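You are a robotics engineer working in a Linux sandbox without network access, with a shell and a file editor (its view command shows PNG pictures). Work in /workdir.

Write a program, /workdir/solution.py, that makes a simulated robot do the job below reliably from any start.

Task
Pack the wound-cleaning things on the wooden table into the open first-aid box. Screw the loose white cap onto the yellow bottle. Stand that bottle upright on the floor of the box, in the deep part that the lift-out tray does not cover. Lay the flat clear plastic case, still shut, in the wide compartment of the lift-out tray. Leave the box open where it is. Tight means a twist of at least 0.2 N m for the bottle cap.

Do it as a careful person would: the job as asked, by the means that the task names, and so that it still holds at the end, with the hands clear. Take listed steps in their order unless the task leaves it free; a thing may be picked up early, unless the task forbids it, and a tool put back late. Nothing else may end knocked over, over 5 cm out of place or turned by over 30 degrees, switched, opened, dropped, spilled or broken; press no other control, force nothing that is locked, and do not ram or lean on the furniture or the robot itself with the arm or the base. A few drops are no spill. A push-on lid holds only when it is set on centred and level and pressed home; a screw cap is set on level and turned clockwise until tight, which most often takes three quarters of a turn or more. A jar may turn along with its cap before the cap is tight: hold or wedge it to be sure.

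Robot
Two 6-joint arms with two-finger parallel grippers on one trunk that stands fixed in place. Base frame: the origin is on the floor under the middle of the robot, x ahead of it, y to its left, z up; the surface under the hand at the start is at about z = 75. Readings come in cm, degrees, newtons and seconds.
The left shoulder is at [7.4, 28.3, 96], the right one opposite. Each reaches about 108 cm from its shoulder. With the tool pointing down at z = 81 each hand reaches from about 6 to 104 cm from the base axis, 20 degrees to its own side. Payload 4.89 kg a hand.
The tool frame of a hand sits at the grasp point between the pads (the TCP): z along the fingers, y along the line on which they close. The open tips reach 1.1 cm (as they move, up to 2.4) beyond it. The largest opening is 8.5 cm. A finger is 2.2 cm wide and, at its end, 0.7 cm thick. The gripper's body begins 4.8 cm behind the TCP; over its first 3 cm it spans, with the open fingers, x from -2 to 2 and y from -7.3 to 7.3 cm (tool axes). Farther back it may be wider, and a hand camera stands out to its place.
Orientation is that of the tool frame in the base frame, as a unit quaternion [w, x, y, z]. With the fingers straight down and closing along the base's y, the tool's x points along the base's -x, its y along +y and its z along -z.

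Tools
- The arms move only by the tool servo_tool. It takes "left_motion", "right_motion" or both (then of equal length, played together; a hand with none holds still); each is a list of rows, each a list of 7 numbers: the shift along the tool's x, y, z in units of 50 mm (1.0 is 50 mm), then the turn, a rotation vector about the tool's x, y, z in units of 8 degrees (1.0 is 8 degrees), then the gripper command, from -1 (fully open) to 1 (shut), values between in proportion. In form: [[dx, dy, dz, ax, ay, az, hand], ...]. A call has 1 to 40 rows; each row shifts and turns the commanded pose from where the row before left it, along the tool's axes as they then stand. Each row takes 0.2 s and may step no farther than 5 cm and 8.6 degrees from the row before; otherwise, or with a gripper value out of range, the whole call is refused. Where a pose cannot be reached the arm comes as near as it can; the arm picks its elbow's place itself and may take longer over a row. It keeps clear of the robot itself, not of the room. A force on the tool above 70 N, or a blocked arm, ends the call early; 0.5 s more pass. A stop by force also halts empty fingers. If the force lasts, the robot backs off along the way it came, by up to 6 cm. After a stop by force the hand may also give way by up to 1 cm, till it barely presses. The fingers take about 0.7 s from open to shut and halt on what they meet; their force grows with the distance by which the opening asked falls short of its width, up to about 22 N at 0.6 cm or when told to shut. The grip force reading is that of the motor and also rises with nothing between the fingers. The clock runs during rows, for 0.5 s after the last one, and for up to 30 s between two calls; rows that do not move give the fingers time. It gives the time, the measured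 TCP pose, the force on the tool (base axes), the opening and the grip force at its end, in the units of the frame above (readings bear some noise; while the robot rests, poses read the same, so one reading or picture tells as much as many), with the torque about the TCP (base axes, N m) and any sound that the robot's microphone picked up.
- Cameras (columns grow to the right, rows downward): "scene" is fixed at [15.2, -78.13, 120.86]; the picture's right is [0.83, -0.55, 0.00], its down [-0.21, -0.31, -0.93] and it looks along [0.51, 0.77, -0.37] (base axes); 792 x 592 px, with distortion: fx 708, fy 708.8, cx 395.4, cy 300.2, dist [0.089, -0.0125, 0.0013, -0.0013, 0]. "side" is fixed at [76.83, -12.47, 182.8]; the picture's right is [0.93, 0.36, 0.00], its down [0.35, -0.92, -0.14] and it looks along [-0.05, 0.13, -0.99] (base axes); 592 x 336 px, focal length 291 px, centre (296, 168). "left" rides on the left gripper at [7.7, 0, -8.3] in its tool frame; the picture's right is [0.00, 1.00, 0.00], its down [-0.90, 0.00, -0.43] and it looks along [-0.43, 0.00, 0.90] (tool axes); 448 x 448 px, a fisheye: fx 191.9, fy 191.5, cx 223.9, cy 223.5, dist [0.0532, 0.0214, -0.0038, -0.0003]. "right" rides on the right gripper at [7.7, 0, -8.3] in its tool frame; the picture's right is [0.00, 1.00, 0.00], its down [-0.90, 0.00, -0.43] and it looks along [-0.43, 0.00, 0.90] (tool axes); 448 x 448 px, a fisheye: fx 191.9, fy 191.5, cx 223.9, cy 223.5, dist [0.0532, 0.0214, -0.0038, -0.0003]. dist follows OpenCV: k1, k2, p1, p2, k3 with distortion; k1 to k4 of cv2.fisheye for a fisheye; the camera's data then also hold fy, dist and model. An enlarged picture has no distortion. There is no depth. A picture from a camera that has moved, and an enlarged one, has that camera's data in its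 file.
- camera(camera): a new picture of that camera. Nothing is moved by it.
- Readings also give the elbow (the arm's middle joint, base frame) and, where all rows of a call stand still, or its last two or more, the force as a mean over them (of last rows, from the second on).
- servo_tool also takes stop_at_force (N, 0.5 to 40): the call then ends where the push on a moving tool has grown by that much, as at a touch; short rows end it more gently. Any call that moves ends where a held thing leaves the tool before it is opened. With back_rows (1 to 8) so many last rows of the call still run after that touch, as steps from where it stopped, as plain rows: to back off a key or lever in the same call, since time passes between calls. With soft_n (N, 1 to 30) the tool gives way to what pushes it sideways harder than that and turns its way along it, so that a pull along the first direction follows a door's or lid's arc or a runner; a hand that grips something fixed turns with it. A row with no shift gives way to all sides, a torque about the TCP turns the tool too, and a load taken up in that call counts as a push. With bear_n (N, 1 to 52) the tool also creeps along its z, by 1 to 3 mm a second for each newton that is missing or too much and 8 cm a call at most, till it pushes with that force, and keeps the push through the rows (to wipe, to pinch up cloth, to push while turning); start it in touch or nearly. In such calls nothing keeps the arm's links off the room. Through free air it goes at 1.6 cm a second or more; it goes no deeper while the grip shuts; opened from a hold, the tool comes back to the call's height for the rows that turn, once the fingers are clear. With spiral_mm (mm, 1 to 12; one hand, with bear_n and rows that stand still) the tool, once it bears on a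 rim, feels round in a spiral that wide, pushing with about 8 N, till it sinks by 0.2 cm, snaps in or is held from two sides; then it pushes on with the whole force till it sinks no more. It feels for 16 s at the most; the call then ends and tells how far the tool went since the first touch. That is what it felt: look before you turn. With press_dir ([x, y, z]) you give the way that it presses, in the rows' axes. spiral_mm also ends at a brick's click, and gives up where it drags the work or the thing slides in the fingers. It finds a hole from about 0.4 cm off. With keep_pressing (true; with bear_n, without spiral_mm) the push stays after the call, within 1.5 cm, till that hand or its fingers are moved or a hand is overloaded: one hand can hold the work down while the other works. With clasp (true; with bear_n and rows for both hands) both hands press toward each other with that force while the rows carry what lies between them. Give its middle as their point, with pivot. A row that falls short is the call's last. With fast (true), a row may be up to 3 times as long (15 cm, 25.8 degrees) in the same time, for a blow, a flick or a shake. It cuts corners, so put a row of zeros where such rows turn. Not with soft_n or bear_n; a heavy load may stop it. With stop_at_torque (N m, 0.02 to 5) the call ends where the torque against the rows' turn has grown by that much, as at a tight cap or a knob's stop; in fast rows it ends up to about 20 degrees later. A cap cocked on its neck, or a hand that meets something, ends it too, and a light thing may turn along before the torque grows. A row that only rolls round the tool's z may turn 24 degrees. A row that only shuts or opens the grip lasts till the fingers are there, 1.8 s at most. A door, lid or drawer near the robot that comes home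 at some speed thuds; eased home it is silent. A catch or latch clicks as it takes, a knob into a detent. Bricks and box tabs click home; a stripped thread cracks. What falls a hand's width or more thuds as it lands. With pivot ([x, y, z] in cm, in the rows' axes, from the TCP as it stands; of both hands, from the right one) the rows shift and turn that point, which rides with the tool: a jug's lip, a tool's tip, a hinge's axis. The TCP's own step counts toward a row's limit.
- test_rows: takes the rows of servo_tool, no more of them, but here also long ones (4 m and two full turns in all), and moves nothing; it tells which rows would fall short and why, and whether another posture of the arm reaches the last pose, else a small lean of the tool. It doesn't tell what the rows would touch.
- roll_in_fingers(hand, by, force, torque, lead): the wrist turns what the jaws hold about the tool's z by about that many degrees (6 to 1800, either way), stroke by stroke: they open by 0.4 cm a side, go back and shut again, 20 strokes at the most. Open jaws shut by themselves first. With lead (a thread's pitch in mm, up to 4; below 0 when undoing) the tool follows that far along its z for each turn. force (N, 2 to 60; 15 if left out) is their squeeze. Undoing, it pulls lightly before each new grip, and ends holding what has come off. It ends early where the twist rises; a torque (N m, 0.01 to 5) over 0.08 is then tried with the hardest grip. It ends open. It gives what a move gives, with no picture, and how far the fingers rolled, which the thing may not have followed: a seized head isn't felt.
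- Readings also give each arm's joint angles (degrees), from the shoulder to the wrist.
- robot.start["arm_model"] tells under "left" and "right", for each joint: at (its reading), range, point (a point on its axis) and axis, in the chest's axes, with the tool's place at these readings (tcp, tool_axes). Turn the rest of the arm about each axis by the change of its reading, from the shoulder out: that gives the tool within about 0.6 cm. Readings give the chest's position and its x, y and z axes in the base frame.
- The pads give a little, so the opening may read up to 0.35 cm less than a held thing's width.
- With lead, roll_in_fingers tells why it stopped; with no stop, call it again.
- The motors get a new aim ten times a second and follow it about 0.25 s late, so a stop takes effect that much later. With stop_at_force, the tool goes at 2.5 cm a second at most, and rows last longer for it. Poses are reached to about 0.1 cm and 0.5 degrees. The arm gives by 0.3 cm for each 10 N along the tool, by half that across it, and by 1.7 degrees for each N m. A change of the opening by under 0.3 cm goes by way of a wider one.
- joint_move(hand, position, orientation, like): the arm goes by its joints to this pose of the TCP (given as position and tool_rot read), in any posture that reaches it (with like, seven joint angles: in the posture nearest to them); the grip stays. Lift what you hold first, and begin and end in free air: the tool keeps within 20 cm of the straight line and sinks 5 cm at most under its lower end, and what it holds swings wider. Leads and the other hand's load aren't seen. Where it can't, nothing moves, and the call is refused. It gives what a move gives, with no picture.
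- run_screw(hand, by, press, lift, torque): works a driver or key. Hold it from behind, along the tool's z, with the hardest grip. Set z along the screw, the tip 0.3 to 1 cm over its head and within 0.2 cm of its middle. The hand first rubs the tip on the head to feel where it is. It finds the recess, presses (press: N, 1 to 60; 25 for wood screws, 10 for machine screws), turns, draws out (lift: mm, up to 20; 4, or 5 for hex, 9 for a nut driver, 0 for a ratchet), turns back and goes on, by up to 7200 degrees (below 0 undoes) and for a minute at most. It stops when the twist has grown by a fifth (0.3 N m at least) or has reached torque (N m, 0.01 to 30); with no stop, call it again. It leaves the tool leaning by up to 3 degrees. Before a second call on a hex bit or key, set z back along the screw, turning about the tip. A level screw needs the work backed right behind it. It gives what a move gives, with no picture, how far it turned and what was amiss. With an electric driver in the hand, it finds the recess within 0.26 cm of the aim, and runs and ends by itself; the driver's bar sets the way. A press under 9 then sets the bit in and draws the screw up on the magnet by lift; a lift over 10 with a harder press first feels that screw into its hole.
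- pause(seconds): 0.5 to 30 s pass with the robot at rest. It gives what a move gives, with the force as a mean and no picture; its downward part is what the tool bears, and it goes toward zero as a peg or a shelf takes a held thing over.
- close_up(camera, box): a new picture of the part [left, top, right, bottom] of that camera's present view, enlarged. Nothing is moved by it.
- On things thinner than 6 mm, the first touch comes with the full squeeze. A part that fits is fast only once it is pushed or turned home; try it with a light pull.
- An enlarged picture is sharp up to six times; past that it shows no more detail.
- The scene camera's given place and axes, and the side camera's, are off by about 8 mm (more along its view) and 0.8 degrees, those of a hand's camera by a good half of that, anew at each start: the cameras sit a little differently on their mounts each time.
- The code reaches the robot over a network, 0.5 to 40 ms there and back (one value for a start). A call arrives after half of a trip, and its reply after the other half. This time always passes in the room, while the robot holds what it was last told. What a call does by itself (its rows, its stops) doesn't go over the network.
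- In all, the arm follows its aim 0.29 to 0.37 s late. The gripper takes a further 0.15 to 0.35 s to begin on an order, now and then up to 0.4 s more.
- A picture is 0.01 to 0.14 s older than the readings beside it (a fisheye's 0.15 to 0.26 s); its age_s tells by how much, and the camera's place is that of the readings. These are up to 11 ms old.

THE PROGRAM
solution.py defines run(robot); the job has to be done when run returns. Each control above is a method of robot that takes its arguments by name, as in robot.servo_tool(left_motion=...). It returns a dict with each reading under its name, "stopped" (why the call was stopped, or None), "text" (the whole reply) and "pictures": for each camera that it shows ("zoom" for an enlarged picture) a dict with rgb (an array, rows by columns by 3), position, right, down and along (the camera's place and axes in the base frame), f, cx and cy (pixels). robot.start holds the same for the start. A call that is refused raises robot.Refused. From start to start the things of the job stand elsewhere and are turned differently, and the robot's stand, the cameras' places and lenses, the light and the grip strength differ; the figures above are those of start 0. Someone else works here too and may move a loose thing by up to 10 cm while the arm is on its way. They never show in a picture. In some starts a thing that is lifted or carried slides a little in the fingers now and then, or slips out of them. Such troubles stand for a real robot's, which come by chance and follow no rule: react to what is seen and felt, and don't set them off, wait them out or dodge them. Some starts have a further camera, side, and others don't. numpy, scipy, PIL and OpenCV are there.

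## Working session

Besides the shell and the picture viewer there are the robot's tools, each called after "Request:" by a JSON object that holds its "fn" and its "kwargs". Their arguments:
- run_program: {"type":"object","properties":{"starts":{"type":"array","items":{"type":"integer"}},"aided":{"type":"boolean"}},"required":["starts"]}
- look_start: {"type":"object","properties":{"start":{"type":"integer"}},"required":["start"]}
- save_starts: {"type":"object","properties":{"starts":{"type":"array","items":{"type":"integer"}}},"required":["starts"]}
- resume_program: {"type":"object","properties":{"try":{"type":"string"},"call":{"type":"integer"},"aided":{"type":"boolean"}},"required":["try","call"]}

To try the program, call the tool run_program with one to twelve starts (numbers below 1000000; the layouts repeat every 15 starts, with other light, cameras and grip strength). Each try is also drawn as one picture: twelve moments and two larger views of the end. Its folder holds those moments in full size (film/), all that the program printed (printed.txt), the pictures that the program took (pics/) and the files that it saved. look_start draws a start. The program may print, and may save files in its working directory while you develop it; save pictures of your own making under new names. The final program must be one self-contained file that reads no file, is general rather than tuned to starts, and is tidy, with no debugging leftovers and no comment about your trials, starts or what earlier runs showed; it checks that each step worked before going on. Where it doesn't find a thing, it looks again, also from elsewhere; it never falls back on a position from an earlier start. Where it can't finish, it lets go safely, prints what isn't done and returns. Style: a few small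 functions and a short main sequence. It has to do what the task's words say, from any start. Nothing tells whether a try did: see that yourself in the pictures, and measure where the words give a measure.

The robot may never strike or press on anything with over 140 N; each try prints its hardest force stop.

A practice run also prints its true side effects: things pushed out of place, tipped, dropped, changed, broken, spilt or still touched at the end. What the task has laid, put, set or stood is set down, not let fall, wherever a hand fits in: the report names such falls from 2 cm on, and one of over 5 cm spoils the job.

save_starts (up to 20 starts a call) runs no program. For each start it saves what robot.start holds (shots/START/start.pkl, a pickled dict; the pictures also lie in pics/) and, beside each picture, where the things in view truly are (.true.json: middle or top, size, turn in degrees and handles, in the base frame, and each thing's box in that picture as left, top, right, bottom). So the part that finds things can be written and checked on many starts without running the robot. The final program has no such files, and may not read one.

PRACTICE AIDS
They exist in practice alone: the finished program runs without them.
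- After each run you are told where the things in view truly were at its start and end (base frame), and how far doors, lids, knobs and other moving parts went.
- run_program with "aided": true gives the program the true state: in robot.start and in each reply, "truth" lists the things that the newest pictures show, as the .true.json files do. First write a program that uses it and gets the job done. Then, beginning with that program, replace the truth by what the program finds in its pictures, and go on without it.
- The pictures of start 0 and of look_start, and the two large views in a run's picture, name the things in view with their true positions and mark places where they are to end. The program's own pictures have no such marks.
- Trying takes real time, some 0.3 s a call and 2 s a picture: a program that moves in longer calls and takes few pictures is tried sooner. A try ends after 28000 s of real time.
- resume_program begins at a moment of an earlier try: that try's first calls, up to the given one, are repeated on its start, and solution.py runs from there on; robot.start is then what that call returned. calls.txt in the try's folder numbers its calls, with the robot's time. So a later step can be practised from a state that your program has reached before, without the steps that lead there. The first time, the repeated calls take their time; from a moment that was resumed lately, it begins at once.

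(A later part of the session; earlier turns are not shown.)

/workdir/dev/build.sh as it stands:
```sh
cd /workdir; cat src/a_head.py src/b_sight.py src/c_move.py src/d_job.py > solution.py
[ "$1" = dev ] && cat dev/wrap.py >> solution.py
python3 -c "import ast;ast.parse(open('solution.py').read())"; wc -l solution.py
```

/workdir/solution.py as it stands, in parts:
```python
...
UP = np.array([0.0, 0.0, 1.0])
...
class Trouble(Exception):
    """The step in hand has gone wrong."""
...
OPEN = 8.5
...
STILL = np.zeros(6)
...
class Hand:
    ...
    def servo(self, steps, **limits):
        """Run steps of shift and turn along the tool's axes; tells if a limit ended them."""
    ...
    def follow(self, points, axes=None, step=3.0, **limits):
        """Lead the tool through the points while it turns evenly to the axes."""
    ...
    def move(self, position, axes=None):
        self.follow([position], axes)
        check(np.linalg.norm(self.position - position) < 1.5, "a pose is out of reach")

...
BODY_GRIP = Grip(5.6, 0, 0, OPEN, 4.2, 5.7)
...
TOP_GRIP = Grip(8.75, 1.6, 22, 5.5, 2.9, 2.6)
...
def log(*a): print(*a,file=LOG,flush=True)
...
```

Request:
{"fn": "resume_program", "kwargs": {"try": "020_start63", "call": 238, "aided": true}}

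```text
start 63: the program ran to its end; ended at 1259 s after 475 calls; force stops 0; side effects: none; picture: runs/021_start63/film.png
truly, at the start (base frame, cm): antiseptic bottle middle [56.4, 28.1, 79.7], turned 130.0 degrees; first-aid box well top [90.6, 3.3, 75.3], turned -89.0 degrees; clear plastic case middle [54.4, -27.0, 76.1], turned 129.0 degrees; wide tray well top [90.3, 16.4, 81.8], turned -89.0 degrees; long wrapped bandage middle [61.6, -6.6, 76.2]; clear case lid middle [54.3, -27.0, 77.8], turned to -0.0 degrees (shut 0.0, open 95.0); paper scrap middle [67.8, -18.3, 75.4]; torn foil wrapper middle [71.2, -11.9, 75.3]; bottle cap middle [62.0, 17.9, 75.9], turned -90.0 degrees; torn paper sleeve middle [74.1, -8.6, 75.4]; iodine swab sachet middle [67.0, -28.1, 75.8]; alcohol swab sachet middle [67.5, -27.5, 75.2]; short wrapped bandage middle [77.1, -20.5, 76.3]; long gauze roll middle [76.9, 29.0, 76.3]; alcohol swab sachet middle [64.6, -32.3, 75.2]; bottle cap middle [90.4, -17.9, 85.7], turned -140.0 degrees
truly, at the end (base frame, cm): antiseptic bottle middle [89.3, 3.2, 80.0], turned -127.0 degrees; first-aid box well top [90.6, 3.3, 75.3], turned -89.0 degrees; clear plastic case middle [90.8, 16.1, 82.9], turned 180.0 degrees; wide tray well top [90.3, 16.3, 81.7], turned -89.0 degrees; alcohol swab sachet middle [64.6, -32.3, 75.2]; iodine swab sachet middle [67.0, -28.1, 75.8]; alcohol swab sachet middle [67.5, -27.5, 75.2]; paper scrap middle [67.8, -18.3, 75.4]; long gauze roll middle [76.9, 29.0, 76.3]; short wrapped bandage middle [77.1, -20.5, 76.3]; torn foil wrapper middle [71.2, -11.9, 75.3]; short gauze roll middle [80.2, 24.2, 76.4]; plaster tape roll middle [84.7, 30.0, 76.2], turned 132.0 degrees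; long wrapped bandage middle [57.6, -4.7, 76.2]
truly, parts that move: clear case lid turns from 0 (shut) to 95 (open) degrees: -0 at the start, -0 to -0 on the way, -0 at the end; red latch turns from 0 (shut) to 70 (open) degrees: 70.1 at the start, 70.1 to 70.1 on the way, 70.1 at the end; first-aid box lid turns from 0 (shut) to 90 (open) degrees: 96.8 at the start, 96.8 to 96.8 on the way, 96.8 at the end; red carry handle turns from 0 (shut) to 90 (open) degrees: 0.4 at the start, 0.4 to 0.5 on the way, 0.5 at the end
Beginning the step again: the thing has slipped from the fingers.
Beginning the step again: the thing has slipped from the fingers.
Beginning the step again: the thing has slipped from the fingers.
Beginning the step again: the bottle had fallen over.
Beginning the step again: the capped bottle was set down on the way.
Beginning the step again: the thing has slipped from the fingers.
The job is done.
```

```bash
cd /workdir; grep -v "^       TEXT" runs/021_start63/log.txt | grep -E "FIT|TROUBLE|ROUTE|bottle\[|stopped" | sed -E 's/ T \[[^]]*\]//; s/ cap\[.*//; s/stopped in row/row/; s/\(left hand\)//; s/; the commanded[a-z ]* bottle/ bottle/' | cut -c1-210 | head -62
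```

```text
   FIT#10 box x10 [90.44  8.69 75.    1.16  0.    0.  ] sup 0.63 d0.20 box[90.7, 8.9] z75.0 y-89 t0
   FIT#10 box x10 [90.44  8.69 75.    1.18  0.    0.  ] sup 0.63 d4.31 box[90.7, 8.9] z75.0 y-89 t0
   FIT#10 capped bottle x10 [74.02  5.67 75.    0.    0.    0.  ] sup 0.71 d1.07 bottle[74.1, 5.6] z75.0 y107 t0
   FIT#10 capped bottle x10 [74.02  5.67 75.    0.    0.    0.  ] sup 0.71 d1.07 bottle[74.1, 5.6] z75.0 y107 t0
   FIT#11 box x1 [90.13  8.95 75.    0.23  0.    0.  ] sup 0.34 d0.41 box[90.7, 8.9] z75.0 y-89 t0
   FIT#12 capped bottle x1 [73.87  5.71 75.    0.    0.    0.  ] sup 0.79 d0.15 bottle[74.1, 5.6] z75.0 y107 t0
   FIT#13 capped bottle x1 [73.92  5.71 75.    0.    0.    0.  ] sup 0.66 d0.05 bottle[74.1, 5.6] z75.0 y107 t0
   FIT#14 capped bottle x1 [73.96  5.7  75.    0.    0.    0.  ] sup 0.61 d0.04 bottle[74.1, 5.6] z75.0 y107 t0
 518.2 l n1 [73.42  5.81 85.25] yaw-10 gap2.84 F [-0.3  0.2  1.3] j6 8   bottle[74.1, 5.7] z75.0 y107 t1
 520.3 l n7 [73.39  5.9  97.3 ] yaw-10 gap0.01 F [ 0.5 -0.1 -0.1] j6 8   bottle[66.0, 2.9] z74.5 y110 t90
 521.1 l n8 [73.48  5.8  97.31] yaw-10 gap0.01 F [-0.5  0.1 -0.5] j6 8  row 2 : the held thing left the tool bottle[64.0, 8.7] z74.2 y-71 t90
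TROUBLE the thing has slipped from the fingers
   FIT#24 box x10 [90.48  8.65 75.    1.23  0.    0.  ] sup 0.60 d1.00 box[90.7, 8.9] z75.0 y-89 t0
   FIT#24 box x10 [90.48  8.64 75.    1.26  0.    0.  ] sup 0.60 d4.39 box[90.7, 8.9] z75.0 y-89 t0
   FIT#24 box x10 [90.33 16.75 75.    0.98  0.    0.  ] sup 0.30 d2.83 box[90.7, 8.9] z75.0 y-89 t0
   FIT#24 fallen capped bottle x10 [64.12  9.02 75.   19.66  0.    0.  ] sup 0.69 d1.46 bottle[64.0, 8.9] z74.2 y-71 t90
   FIT#25 fallen capped bottle x1 [64.12  9.09 75.   20.7   0.    0.  ] sup 0.78 d0.07 bottle[64.0, 8.9] z74.2 y-71 t90
   FIT#26 fallen capped bottle x1 [64.16  9.12 75.   20.53  0.    0.  ] sup 0.66 d0.05 bottle[64.0, 8.9] z74.2 y-71 t90
   FIT#27 fallen capped bottle x1 [64.23  8.93 75.   17.41  0.    0.  ] sup 0.66 d0.20 bottle[64.0, 8.9] z74.2 y-71 t90
 605.1 l n1 [64.01  9.19 77.92] yaw21 gap4.21 F [0.5 0.7 0.7] j6 39   bottle[63.9, 9.1] z74.4 y-69 t90
   ROUTE [64.23  8.93] -> [42.  2.] wanted [42.  2.] least room 7.8
 606.6 l n4 [64.05  9.09 81.13] yaw21 gap4.21 F [ 0.2 -0.6 -1.6] j6 39   bottle[63.9, 9.0] z77.6 y-69 t90
 610.9 l n18 [41.97  2.09 81.22] yaw-89 gap4.21 F [-0.1  0.9 -0.9] j6 -55   bottle[42.0, 2.3] z77.7 y-179 t90
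 612.8 l n6 [42.01  2.04 79.47] yaw-89 gap4.21 F [ 0.  -0.1 -1.2] j6 -55 {'stop_at_force': 3}  bottle[42.0, 2.2] z75.9 y-179 t90
 615.0 l n14 [42.04  2.1  77.9 ] yaw-89 gap4.21 F [ 0.  -0.8 -0.3] j6 -56 {'stop_at_force': 3} row 9 : the force on the tool changed by as much as w bottle[42.0, 2.3] z74.4 y-179 t90
   FIT#28 fallen capped bottle x1 [ 41.73   2.03  75.   -90.44   0.     0.  ] sup 0.82 d0.27 bottle[41.8, 2.3] z74.3 y-179 t90
   FIT#29 fallen capped bottle x1 [ 41.75   2.04  75.   -90.23   0.     0.  ] sup 0.80 d0.02 bottle[41.8, 2.3] z74.3 y-179 t90
   FIT#30 fallen capped bottle x1 [ 41.92   2.    75.   -88.23   0.     0.  ] sup 0.70 d0.17 bottle[41.8, 2.3] z74.3 y-179 t90
 645.1 r n1 [41.73  2.25 77.99] yaw-90 gap4.24 F [-0.5 -0.2 -0.5] j6 133   bottle[41.7, 2.3] z74.2 y-180 t90
 647.2 r n4 [41.76  2.38 81.79] yaw-90 gap0.0 F [-0.3  1.2  5.9] j6 133  row 4 (right hand): the held thing left the tool bottle[41.6, 3.3] z74.8 y-176 t90
TROUBLE the thing has slipped from the fingers
   FIT#40 box x10 [90.44  8.62 75.    1.15  0.    0.  ] sup 0.58 d1.13 box[90.7, 8.9] z75.0 y-89 t0
   FIT#40 box x10 [ 91.7  -55.1   75.    -1.64   0.     0.  ] sup 0.36 d2.42 box[90.7, 8.9] z75.0 y-89 t0
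   FIT#40 fallen capped bottle x10 [ 42.06   3.2   75.   -83.68   0.     0.  ] sup 0.83 d0.21 bottle[41.8, 3.3] z75.0 y-176 t90
   FIT#40 fallen capped bottle x10 [42.21  1.71 75.   96.43  0.    0.  ] sup 0.52 d1.31 bottle[41.8, 3.3] z75.0 y-176 t90
   FIT#41 fallen capped bottle x1 [ 41.72   3.13  75.   -87.73   0.     0.  ] sup 0.78 d0.35 bottle[41.8, 3.3] z75.0 y-176 t90
   FIT#42 fallen capped bottle x1 [ 41.72   3.09  75.   -87.62   0.     0.  ] sup 0.76 d0.05 bottle[41.8, 3.3] z75.0 y-176 t90
   FIT#43 fallen capped bottle x1 [ 41.92   3.08  75.   -85.3    0.     0.  ] sup 0.72 d0.21 bottle[41.8, 3.3] z75.0 y-176 t90
 736.0 r n1 [41.77  3.29 78.03] yaw-87 gap4.28 F [0.3 1.  0.7] j6 131   bottle[41.8, 3.4] z74.9 y-177 t90
 738.2 r n4 [41.85  3.31 81.78] yaw-88 gap0.0 F [ 0.2 -1.  -0.1] j6 131  row 4 (right hand): the held thing left the tool bottle[42.1, 4.1] z74.2 y-178 t90
TROUBLE the thing has slipped from the fingers
   FIT#53 box x10 [90.44  8.63 75.    1.26  0.    0.  ] sup 0.64 d0.57 box[90.7, 8.9] z75.0 y-89 t0
   FIT#53 fallen capped bottle x10 [42.19  1.73 75.   91.06  0.    0.  ] sup 0.56 d0.79 bottle[42.1, 4.1] z74.2 y-178 t90
   FIT#53 fallen capped bottle x10 [ 42.13   3.85  75.   271.7    0.     0.  ] sup 0.94 d1.36 bottle[42.1, 4.1] z74.2 y-178 t90
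   FIT#54 fallen capped bottle x1 [ 41.98   3.89  75.   270.4    0.     0.  ] sup 0.79 d0.16 bottle[42.1, 4.1] z74.2 y-178 t90
   FIT#55 fallen capped bottle x1 [ 42.01   3.89  75.   270.31   0.     0.  ] sup 0.76 d0.04 bottle[42.1, 4.1] z74.2 y-178 t90
   FIT#56 fallen capped bottle x1 [ 42.22   3.85  75.   272.69   0.     0.  ] sup 0.71 d0.21 bottle[42.1, 4.1] z74.2 y-178 t90
 824.2 r n1 [42.07  3.98 77.9 ] yaw-90 gap4.25 F [-0.7 -0.4 -0.1] j6 133   bottle[42.1, 4.1] z74.3 y-179 t90
 825.7 r n4 [42.07  4.02 81.43] yaw-90 gap4.25 F [ 0.6  0.6 -0.4] j6 133   bottle[42.1, 4.2] z77.8 y-180 t90
 829.6 r n16 [42.52  3.17 81.04] yaw-68 gap4.25 F [ 0.2 -0.1 -0.7] j6 52   bottle[42.2, 3.9] z76.4 y-133 t0
 831.7 r n13 [42.53  3.1  79.61] yaw-68 gap4.25 F [ 0.2 -0.4 -0.7] j6 52 {'stop_at_force': 3} row 8 (right hand): the force on the tool changed by as much as  bottle[42.2, 3.8] z75.0 y-133 t0
TROUBLE the bottle had fallen over
   FIT#66 box x10 [90.39  9.   75.    0.36  0.    0.  ] sup 0.56 d0.11 box[90.7, 8.9] z75.0 y-89 t0
   FIT#66 box x10 [ 92.12 -55.44  75.     1.57   0.     0.  ] sup 0.44 d2.93 box[90.7, 8.9] z75.0 y-89 t0
   FIT#66 capped bottle x10 [42.24  3.86 75.    0.    0.    0.  ] sup 0.84 d0.29 bottle[42.2, 3.8] z75.0 y-133 t0
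   FIT#66 capped bottle x10 [42.24  3.86 75.    0.    0.    0.  ] sup 0.84 d0.29 bottle[42.2, 3.8] z75.0 y-133 t0
   FIT#67 capped bottle x1 [42.33  3.87 75.    0.    0.    0.  ] sup 0.92 d0.09 bottle[42.2, 3.8] z75.0 y-133 t0
   FIT#68 capped bottle x1 [42.27  3.91 75.    0.    0.    0.  ] sup 0.89 d0.08 bottle[42.2, 3.8] z75.0 y-133 t0
   FIT#69 capped bottle x1 [42.37  3.93 75.    0.    0.    0.  ] sup 0.88 d0.10 bottle[42.2, 3.8] z75.0 y-133 t0
 915.6 l n1 [42.37  3.84 80.62] yaw0 gap4.23 F [ 0.4 -0.3  0.8] j6 32   bottle[42.2, 3.8] z75.0 y-133 t0
   ROUTE [42.37  3.93] -> [74.5  5. ] wanted [74.5  5. ] least room 7.9
 916.9 l n3 [42.36  3.85 81.57] yaw0 gap4.23 F [ 0.2  0.  -1. ] j6 32   bottle[42.2, 3.8] z76.0 y-133 t0
```

View /workdir/runs/021_start63/film.png

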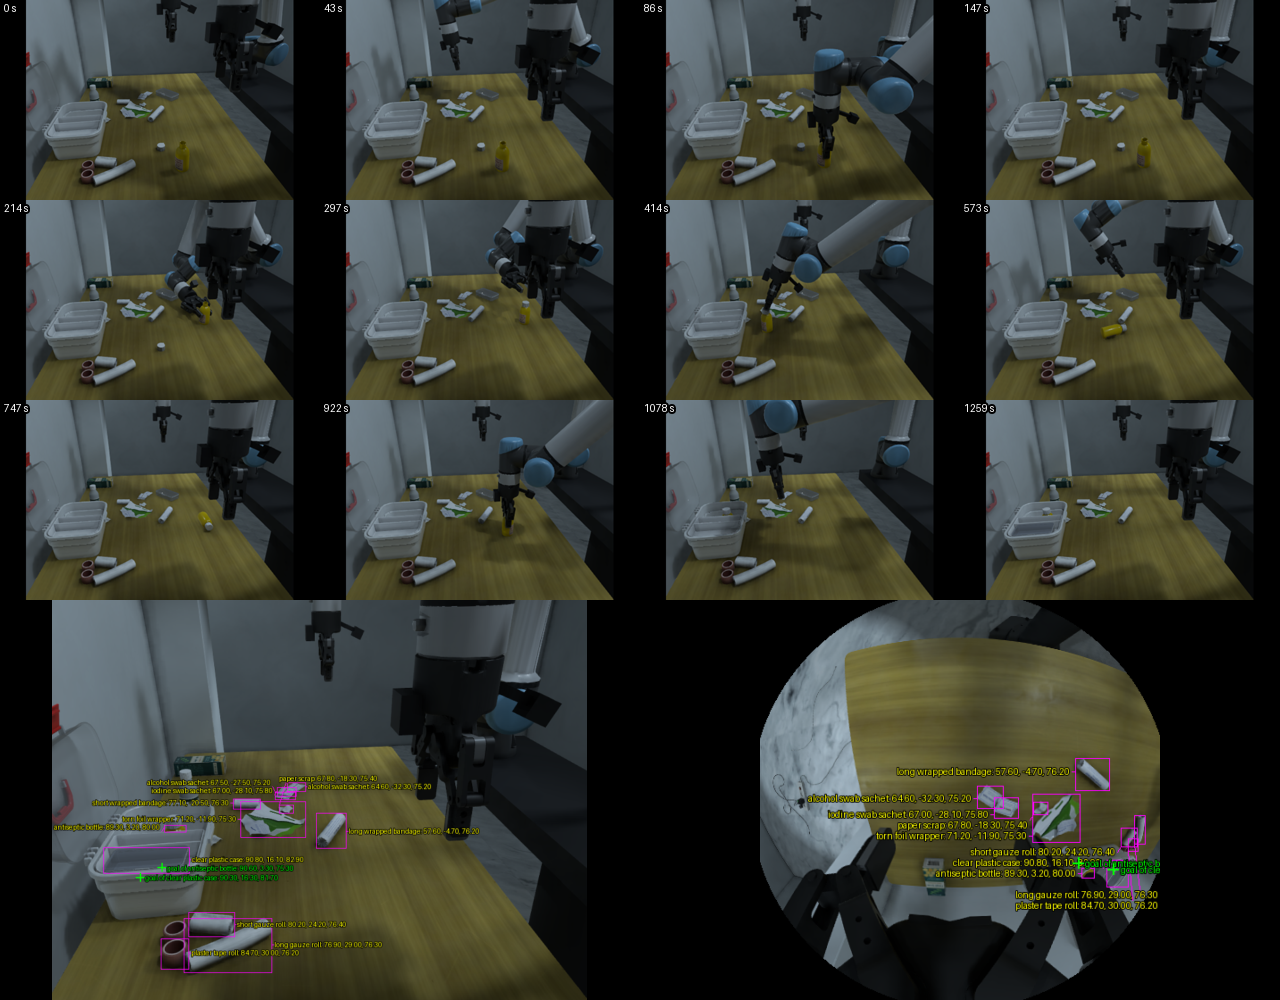

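```bash
cd /workdir; grep -v "^       TEXT" runs/015_start25/log.txt | grep -B9 -A7 "does not go onto" | sed -E 's/ T \[[^]]*\]//; s/ case\[.*//; s/stopped in row/row/; s/\(left hand\)//; s/: the force on the tool.* bottle\[/ FORCE bottle[/' | cut -c1-200; for s in 020_start55 018_start50 020_start56; do echo $s; awk '$1>=86 && $1<=112 {printf "%s:%.1f%s ", $1, $2-t, ($4=="servo_tool"?"":substr($4,1,1))} {t=$2}' runs/$s/calls.txt; echo; done
```

```text
   FIT#33 cap x1 [61.99 23.   75.    0.    0.    0.  ] sup 1.00 d0.01 cap[62.0, 22.9] z75.0 y-90 t0
 234.4 l n1 [61.96 23.07 77.88] yaw60 gap2.72 F [0.  0.2 1.2] j6 66   bottle[42.0, 2.1] z75.0 y-128 t0 cap[61.9, 22.9] z75.0 y-90 t0
 235.8 l n4 [61.98 23.04 81.04] yaw60 gap2.72 F [-0.2 -1.4  0.4] j6 66   bottle[42.0, 2.1] z75.0 y-128 t0 cap[62.0, 22.9] z78.2 y-90 t0
 238.3 l n9 [49.08  9.42 81.13] yaw60 gap2.72 F [0.1 0.3 1.2] j6 83   bottle[42.0, 2.1] z75.0 y-128 t0 cap[49.0, 9.3] z77.6 y-94 t0
 239.9 l n5 [49.    9.39 89.02] yaw60 gap2.72 F [-1.  -0.3  0.1] j6 83   bottle[42.0, 2.1] z75.0 y-128 t0 cap[49.0, 9.2] z85.5 y-94 t0
 241.7 l n6 [42.18  2.14 88.85] yaw60 gap2.72 F [-0.6  0.1  0.3] j6 93   bottle[42.0, 2.1] z75.0 y-128 t0 cap[42.2, 2.0] z85.3 y-94 t0
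 242.9 l n3 [42.18  2.15 88.44] yaw60 gap2.72 F [ 0.8 -0.2  0.6] j6 93   bottle[42.0, 2.1] z75.0 y-128 t0 cap[42.2, 2.0] z84.9 y-94 t0
 244.4 l n20 [42.16  2.16 88.04] yaw60 gap2.72 F [ 0.6 -0.5  1.6] j6 93 {'stop_at_force': 3} row 5  FORCE bottle[42.0, 2.1] z75.0 y-128 t0 cap[42.2, 2.0] z84.5 y-94 t0
 248.9 l n2 [42.08  2.21 86.83] yaw60 gap2.72 F [ 0.1 -0.5  0.4] j6 93 {'bear_n': 8, 'spiral_mm': 4} row 2 : it sank and bears again, or is held from two  bottle[42.0, 2.2] z75.0 y-128 t0 cap[42.0, 2.
TROUBLE the cap does not go onto the neck
 250.3 l n4 [42.06  2.24 89.89] yaw60 gap2.72 F [-0.3  0.3 -0.3] j6 93   bottle[42.0, 2.2] z75.0 y-128 t0 cap[42.0, 2.1] z86.3 y-94 t0
 253.3 l n12 [62.04 23.08 89.87] yaw60 gap2.72 F [0.6 0.3 0.9] j6 66   bottle[42.1, 2.2] z75.0 y-128 t0 cap[62.0, 22.9] z86.3 y-94 t1
 255.0 l n5 [61.97 23.07 81.87] yaw60 gap2.72 F [ 0.1 -0.3 -0.1] j6 66   bottle[42.1, 2.2] z75.0 y-128 t0 cap[61.9, 22.9] z78.3 y-94 t0
 257.0 l n7 [61.93 23.07 79.34] yaw60 gap2.72 F [-1.1 -0.5  0.3] j6 66 {'stop_at_force': 3}  bottle[42.1, 2.2] z75.0 y-128 t0 cap[61.9, 22.9] z75.8 y-94 t0
 258.6 l n13 [61.92 23.05 78.55] yaw60 gap2.72 F [ 0.1 -0.1  0.7] j6 66 {'stop_at_force': 3} row 6  FORCE bottle[42.0, 2.2] z75.0 y-128 t0 cap[61.9, 22.9] z75.0 y-94 t0
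 259.9 l n1 [61.92 23.05 78.55] yaw60 gap4.23 F [ 0.9 -0.3  0.5] j6 66  
 261.5 l n5 [61.88 23.08 86.55] yaw60 gap4.23 F [-1.  -0.5 -0.6] j6 66  
020_start55
86:1.9 87:1.3 88:2.8 89:5.8 90:1.5 91:3.0 92:1.7 93:2.3 94:2.6 95:1.3 96:1.7 97:1.5 98:2.8 99:1.3 100:1.5 101:1.3 102:1.7 103:1.5 104:4.2 105:1.3 106:1.3 107:3.5 108:1.2p 109:0.0c 110:3.1 111:1.2p 112:0.0c 
018_start50
86:1.8 87:1.3 88:3.9 89:1.4 90:3.1 91:1.6 92:2.1 93:2.6 94:1.5 95:1.6 96:1.5 97:2.9 98:1.2 99:1.5 100:1.2 101:1.7 102:1.4 103:4.3 104:1.3 105:1.2 106:3.5 107:1.2p 108:0.1c 109:3.0 110:1.2p 111:0.1c 112:3.3 
020_start56
86:1.9 87:1.3 88:2.0 89:6.8 90:1.2 91:1.3 92:2.1 93:6.7 94:2.1 95:3.6 96:3.7 97:1.3 98:6.5 99:1.8 100:1.9 101:1.3 102:1.6 103:1.2p 104:0.0c 105:4.6 106:1.3 107:1.4 108:1.5 109:1.6 110:1.5 111:4.1 112:1.2 
```

```bash
cd /workdir; cat > dev/drop.py <<'E'

# ======== dev only: drop the bottle once, to practise the recovery
_take=take; DONE=[0]
def take(hand,thing,pose,grip,yaw=0):
    p=_take(hand,thing,pose,grip,yaw)
    rng=np.random.default_rng(int(abs(SEED[0])*1000))
    early=rng.random()<0.25
    if not DONE[0] and (grip is BODY_GRIP if early else grip is TOP_GRIP):
        DONE[0]=1; a=rng.uniform(0,2*np.pi); log('DROP',thing.name,np.degrees(a))
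        hand.move(hand.position+(3 if early else rng.uniform(4,10))*UP)
        hand.follow([hand.position],Rotation.from_rotvec(30*np.r_[np.cos(a),np.sin(a),0],degrees=True).as_matrix()@hand.axes)
        hand.opening=OPEN; hand.servo([STILL]); hand.follow([hand.position+8*UP]); hand.opening=0
        raise Trouble('dropped on purpose')
    return p
SEED=[0]; _run=run
def run(robot):
    SEED[0]=robot.start['left_position'][0]+robot.start['right_position'][1]+robot.start['left_wrist_force'][0]*7; _run(robot)
STEPS=STEPS[:2]
E
sh dev/build.sh dev; cat dev/drop.py >> solution.py
```

```text
782 solution.py
```

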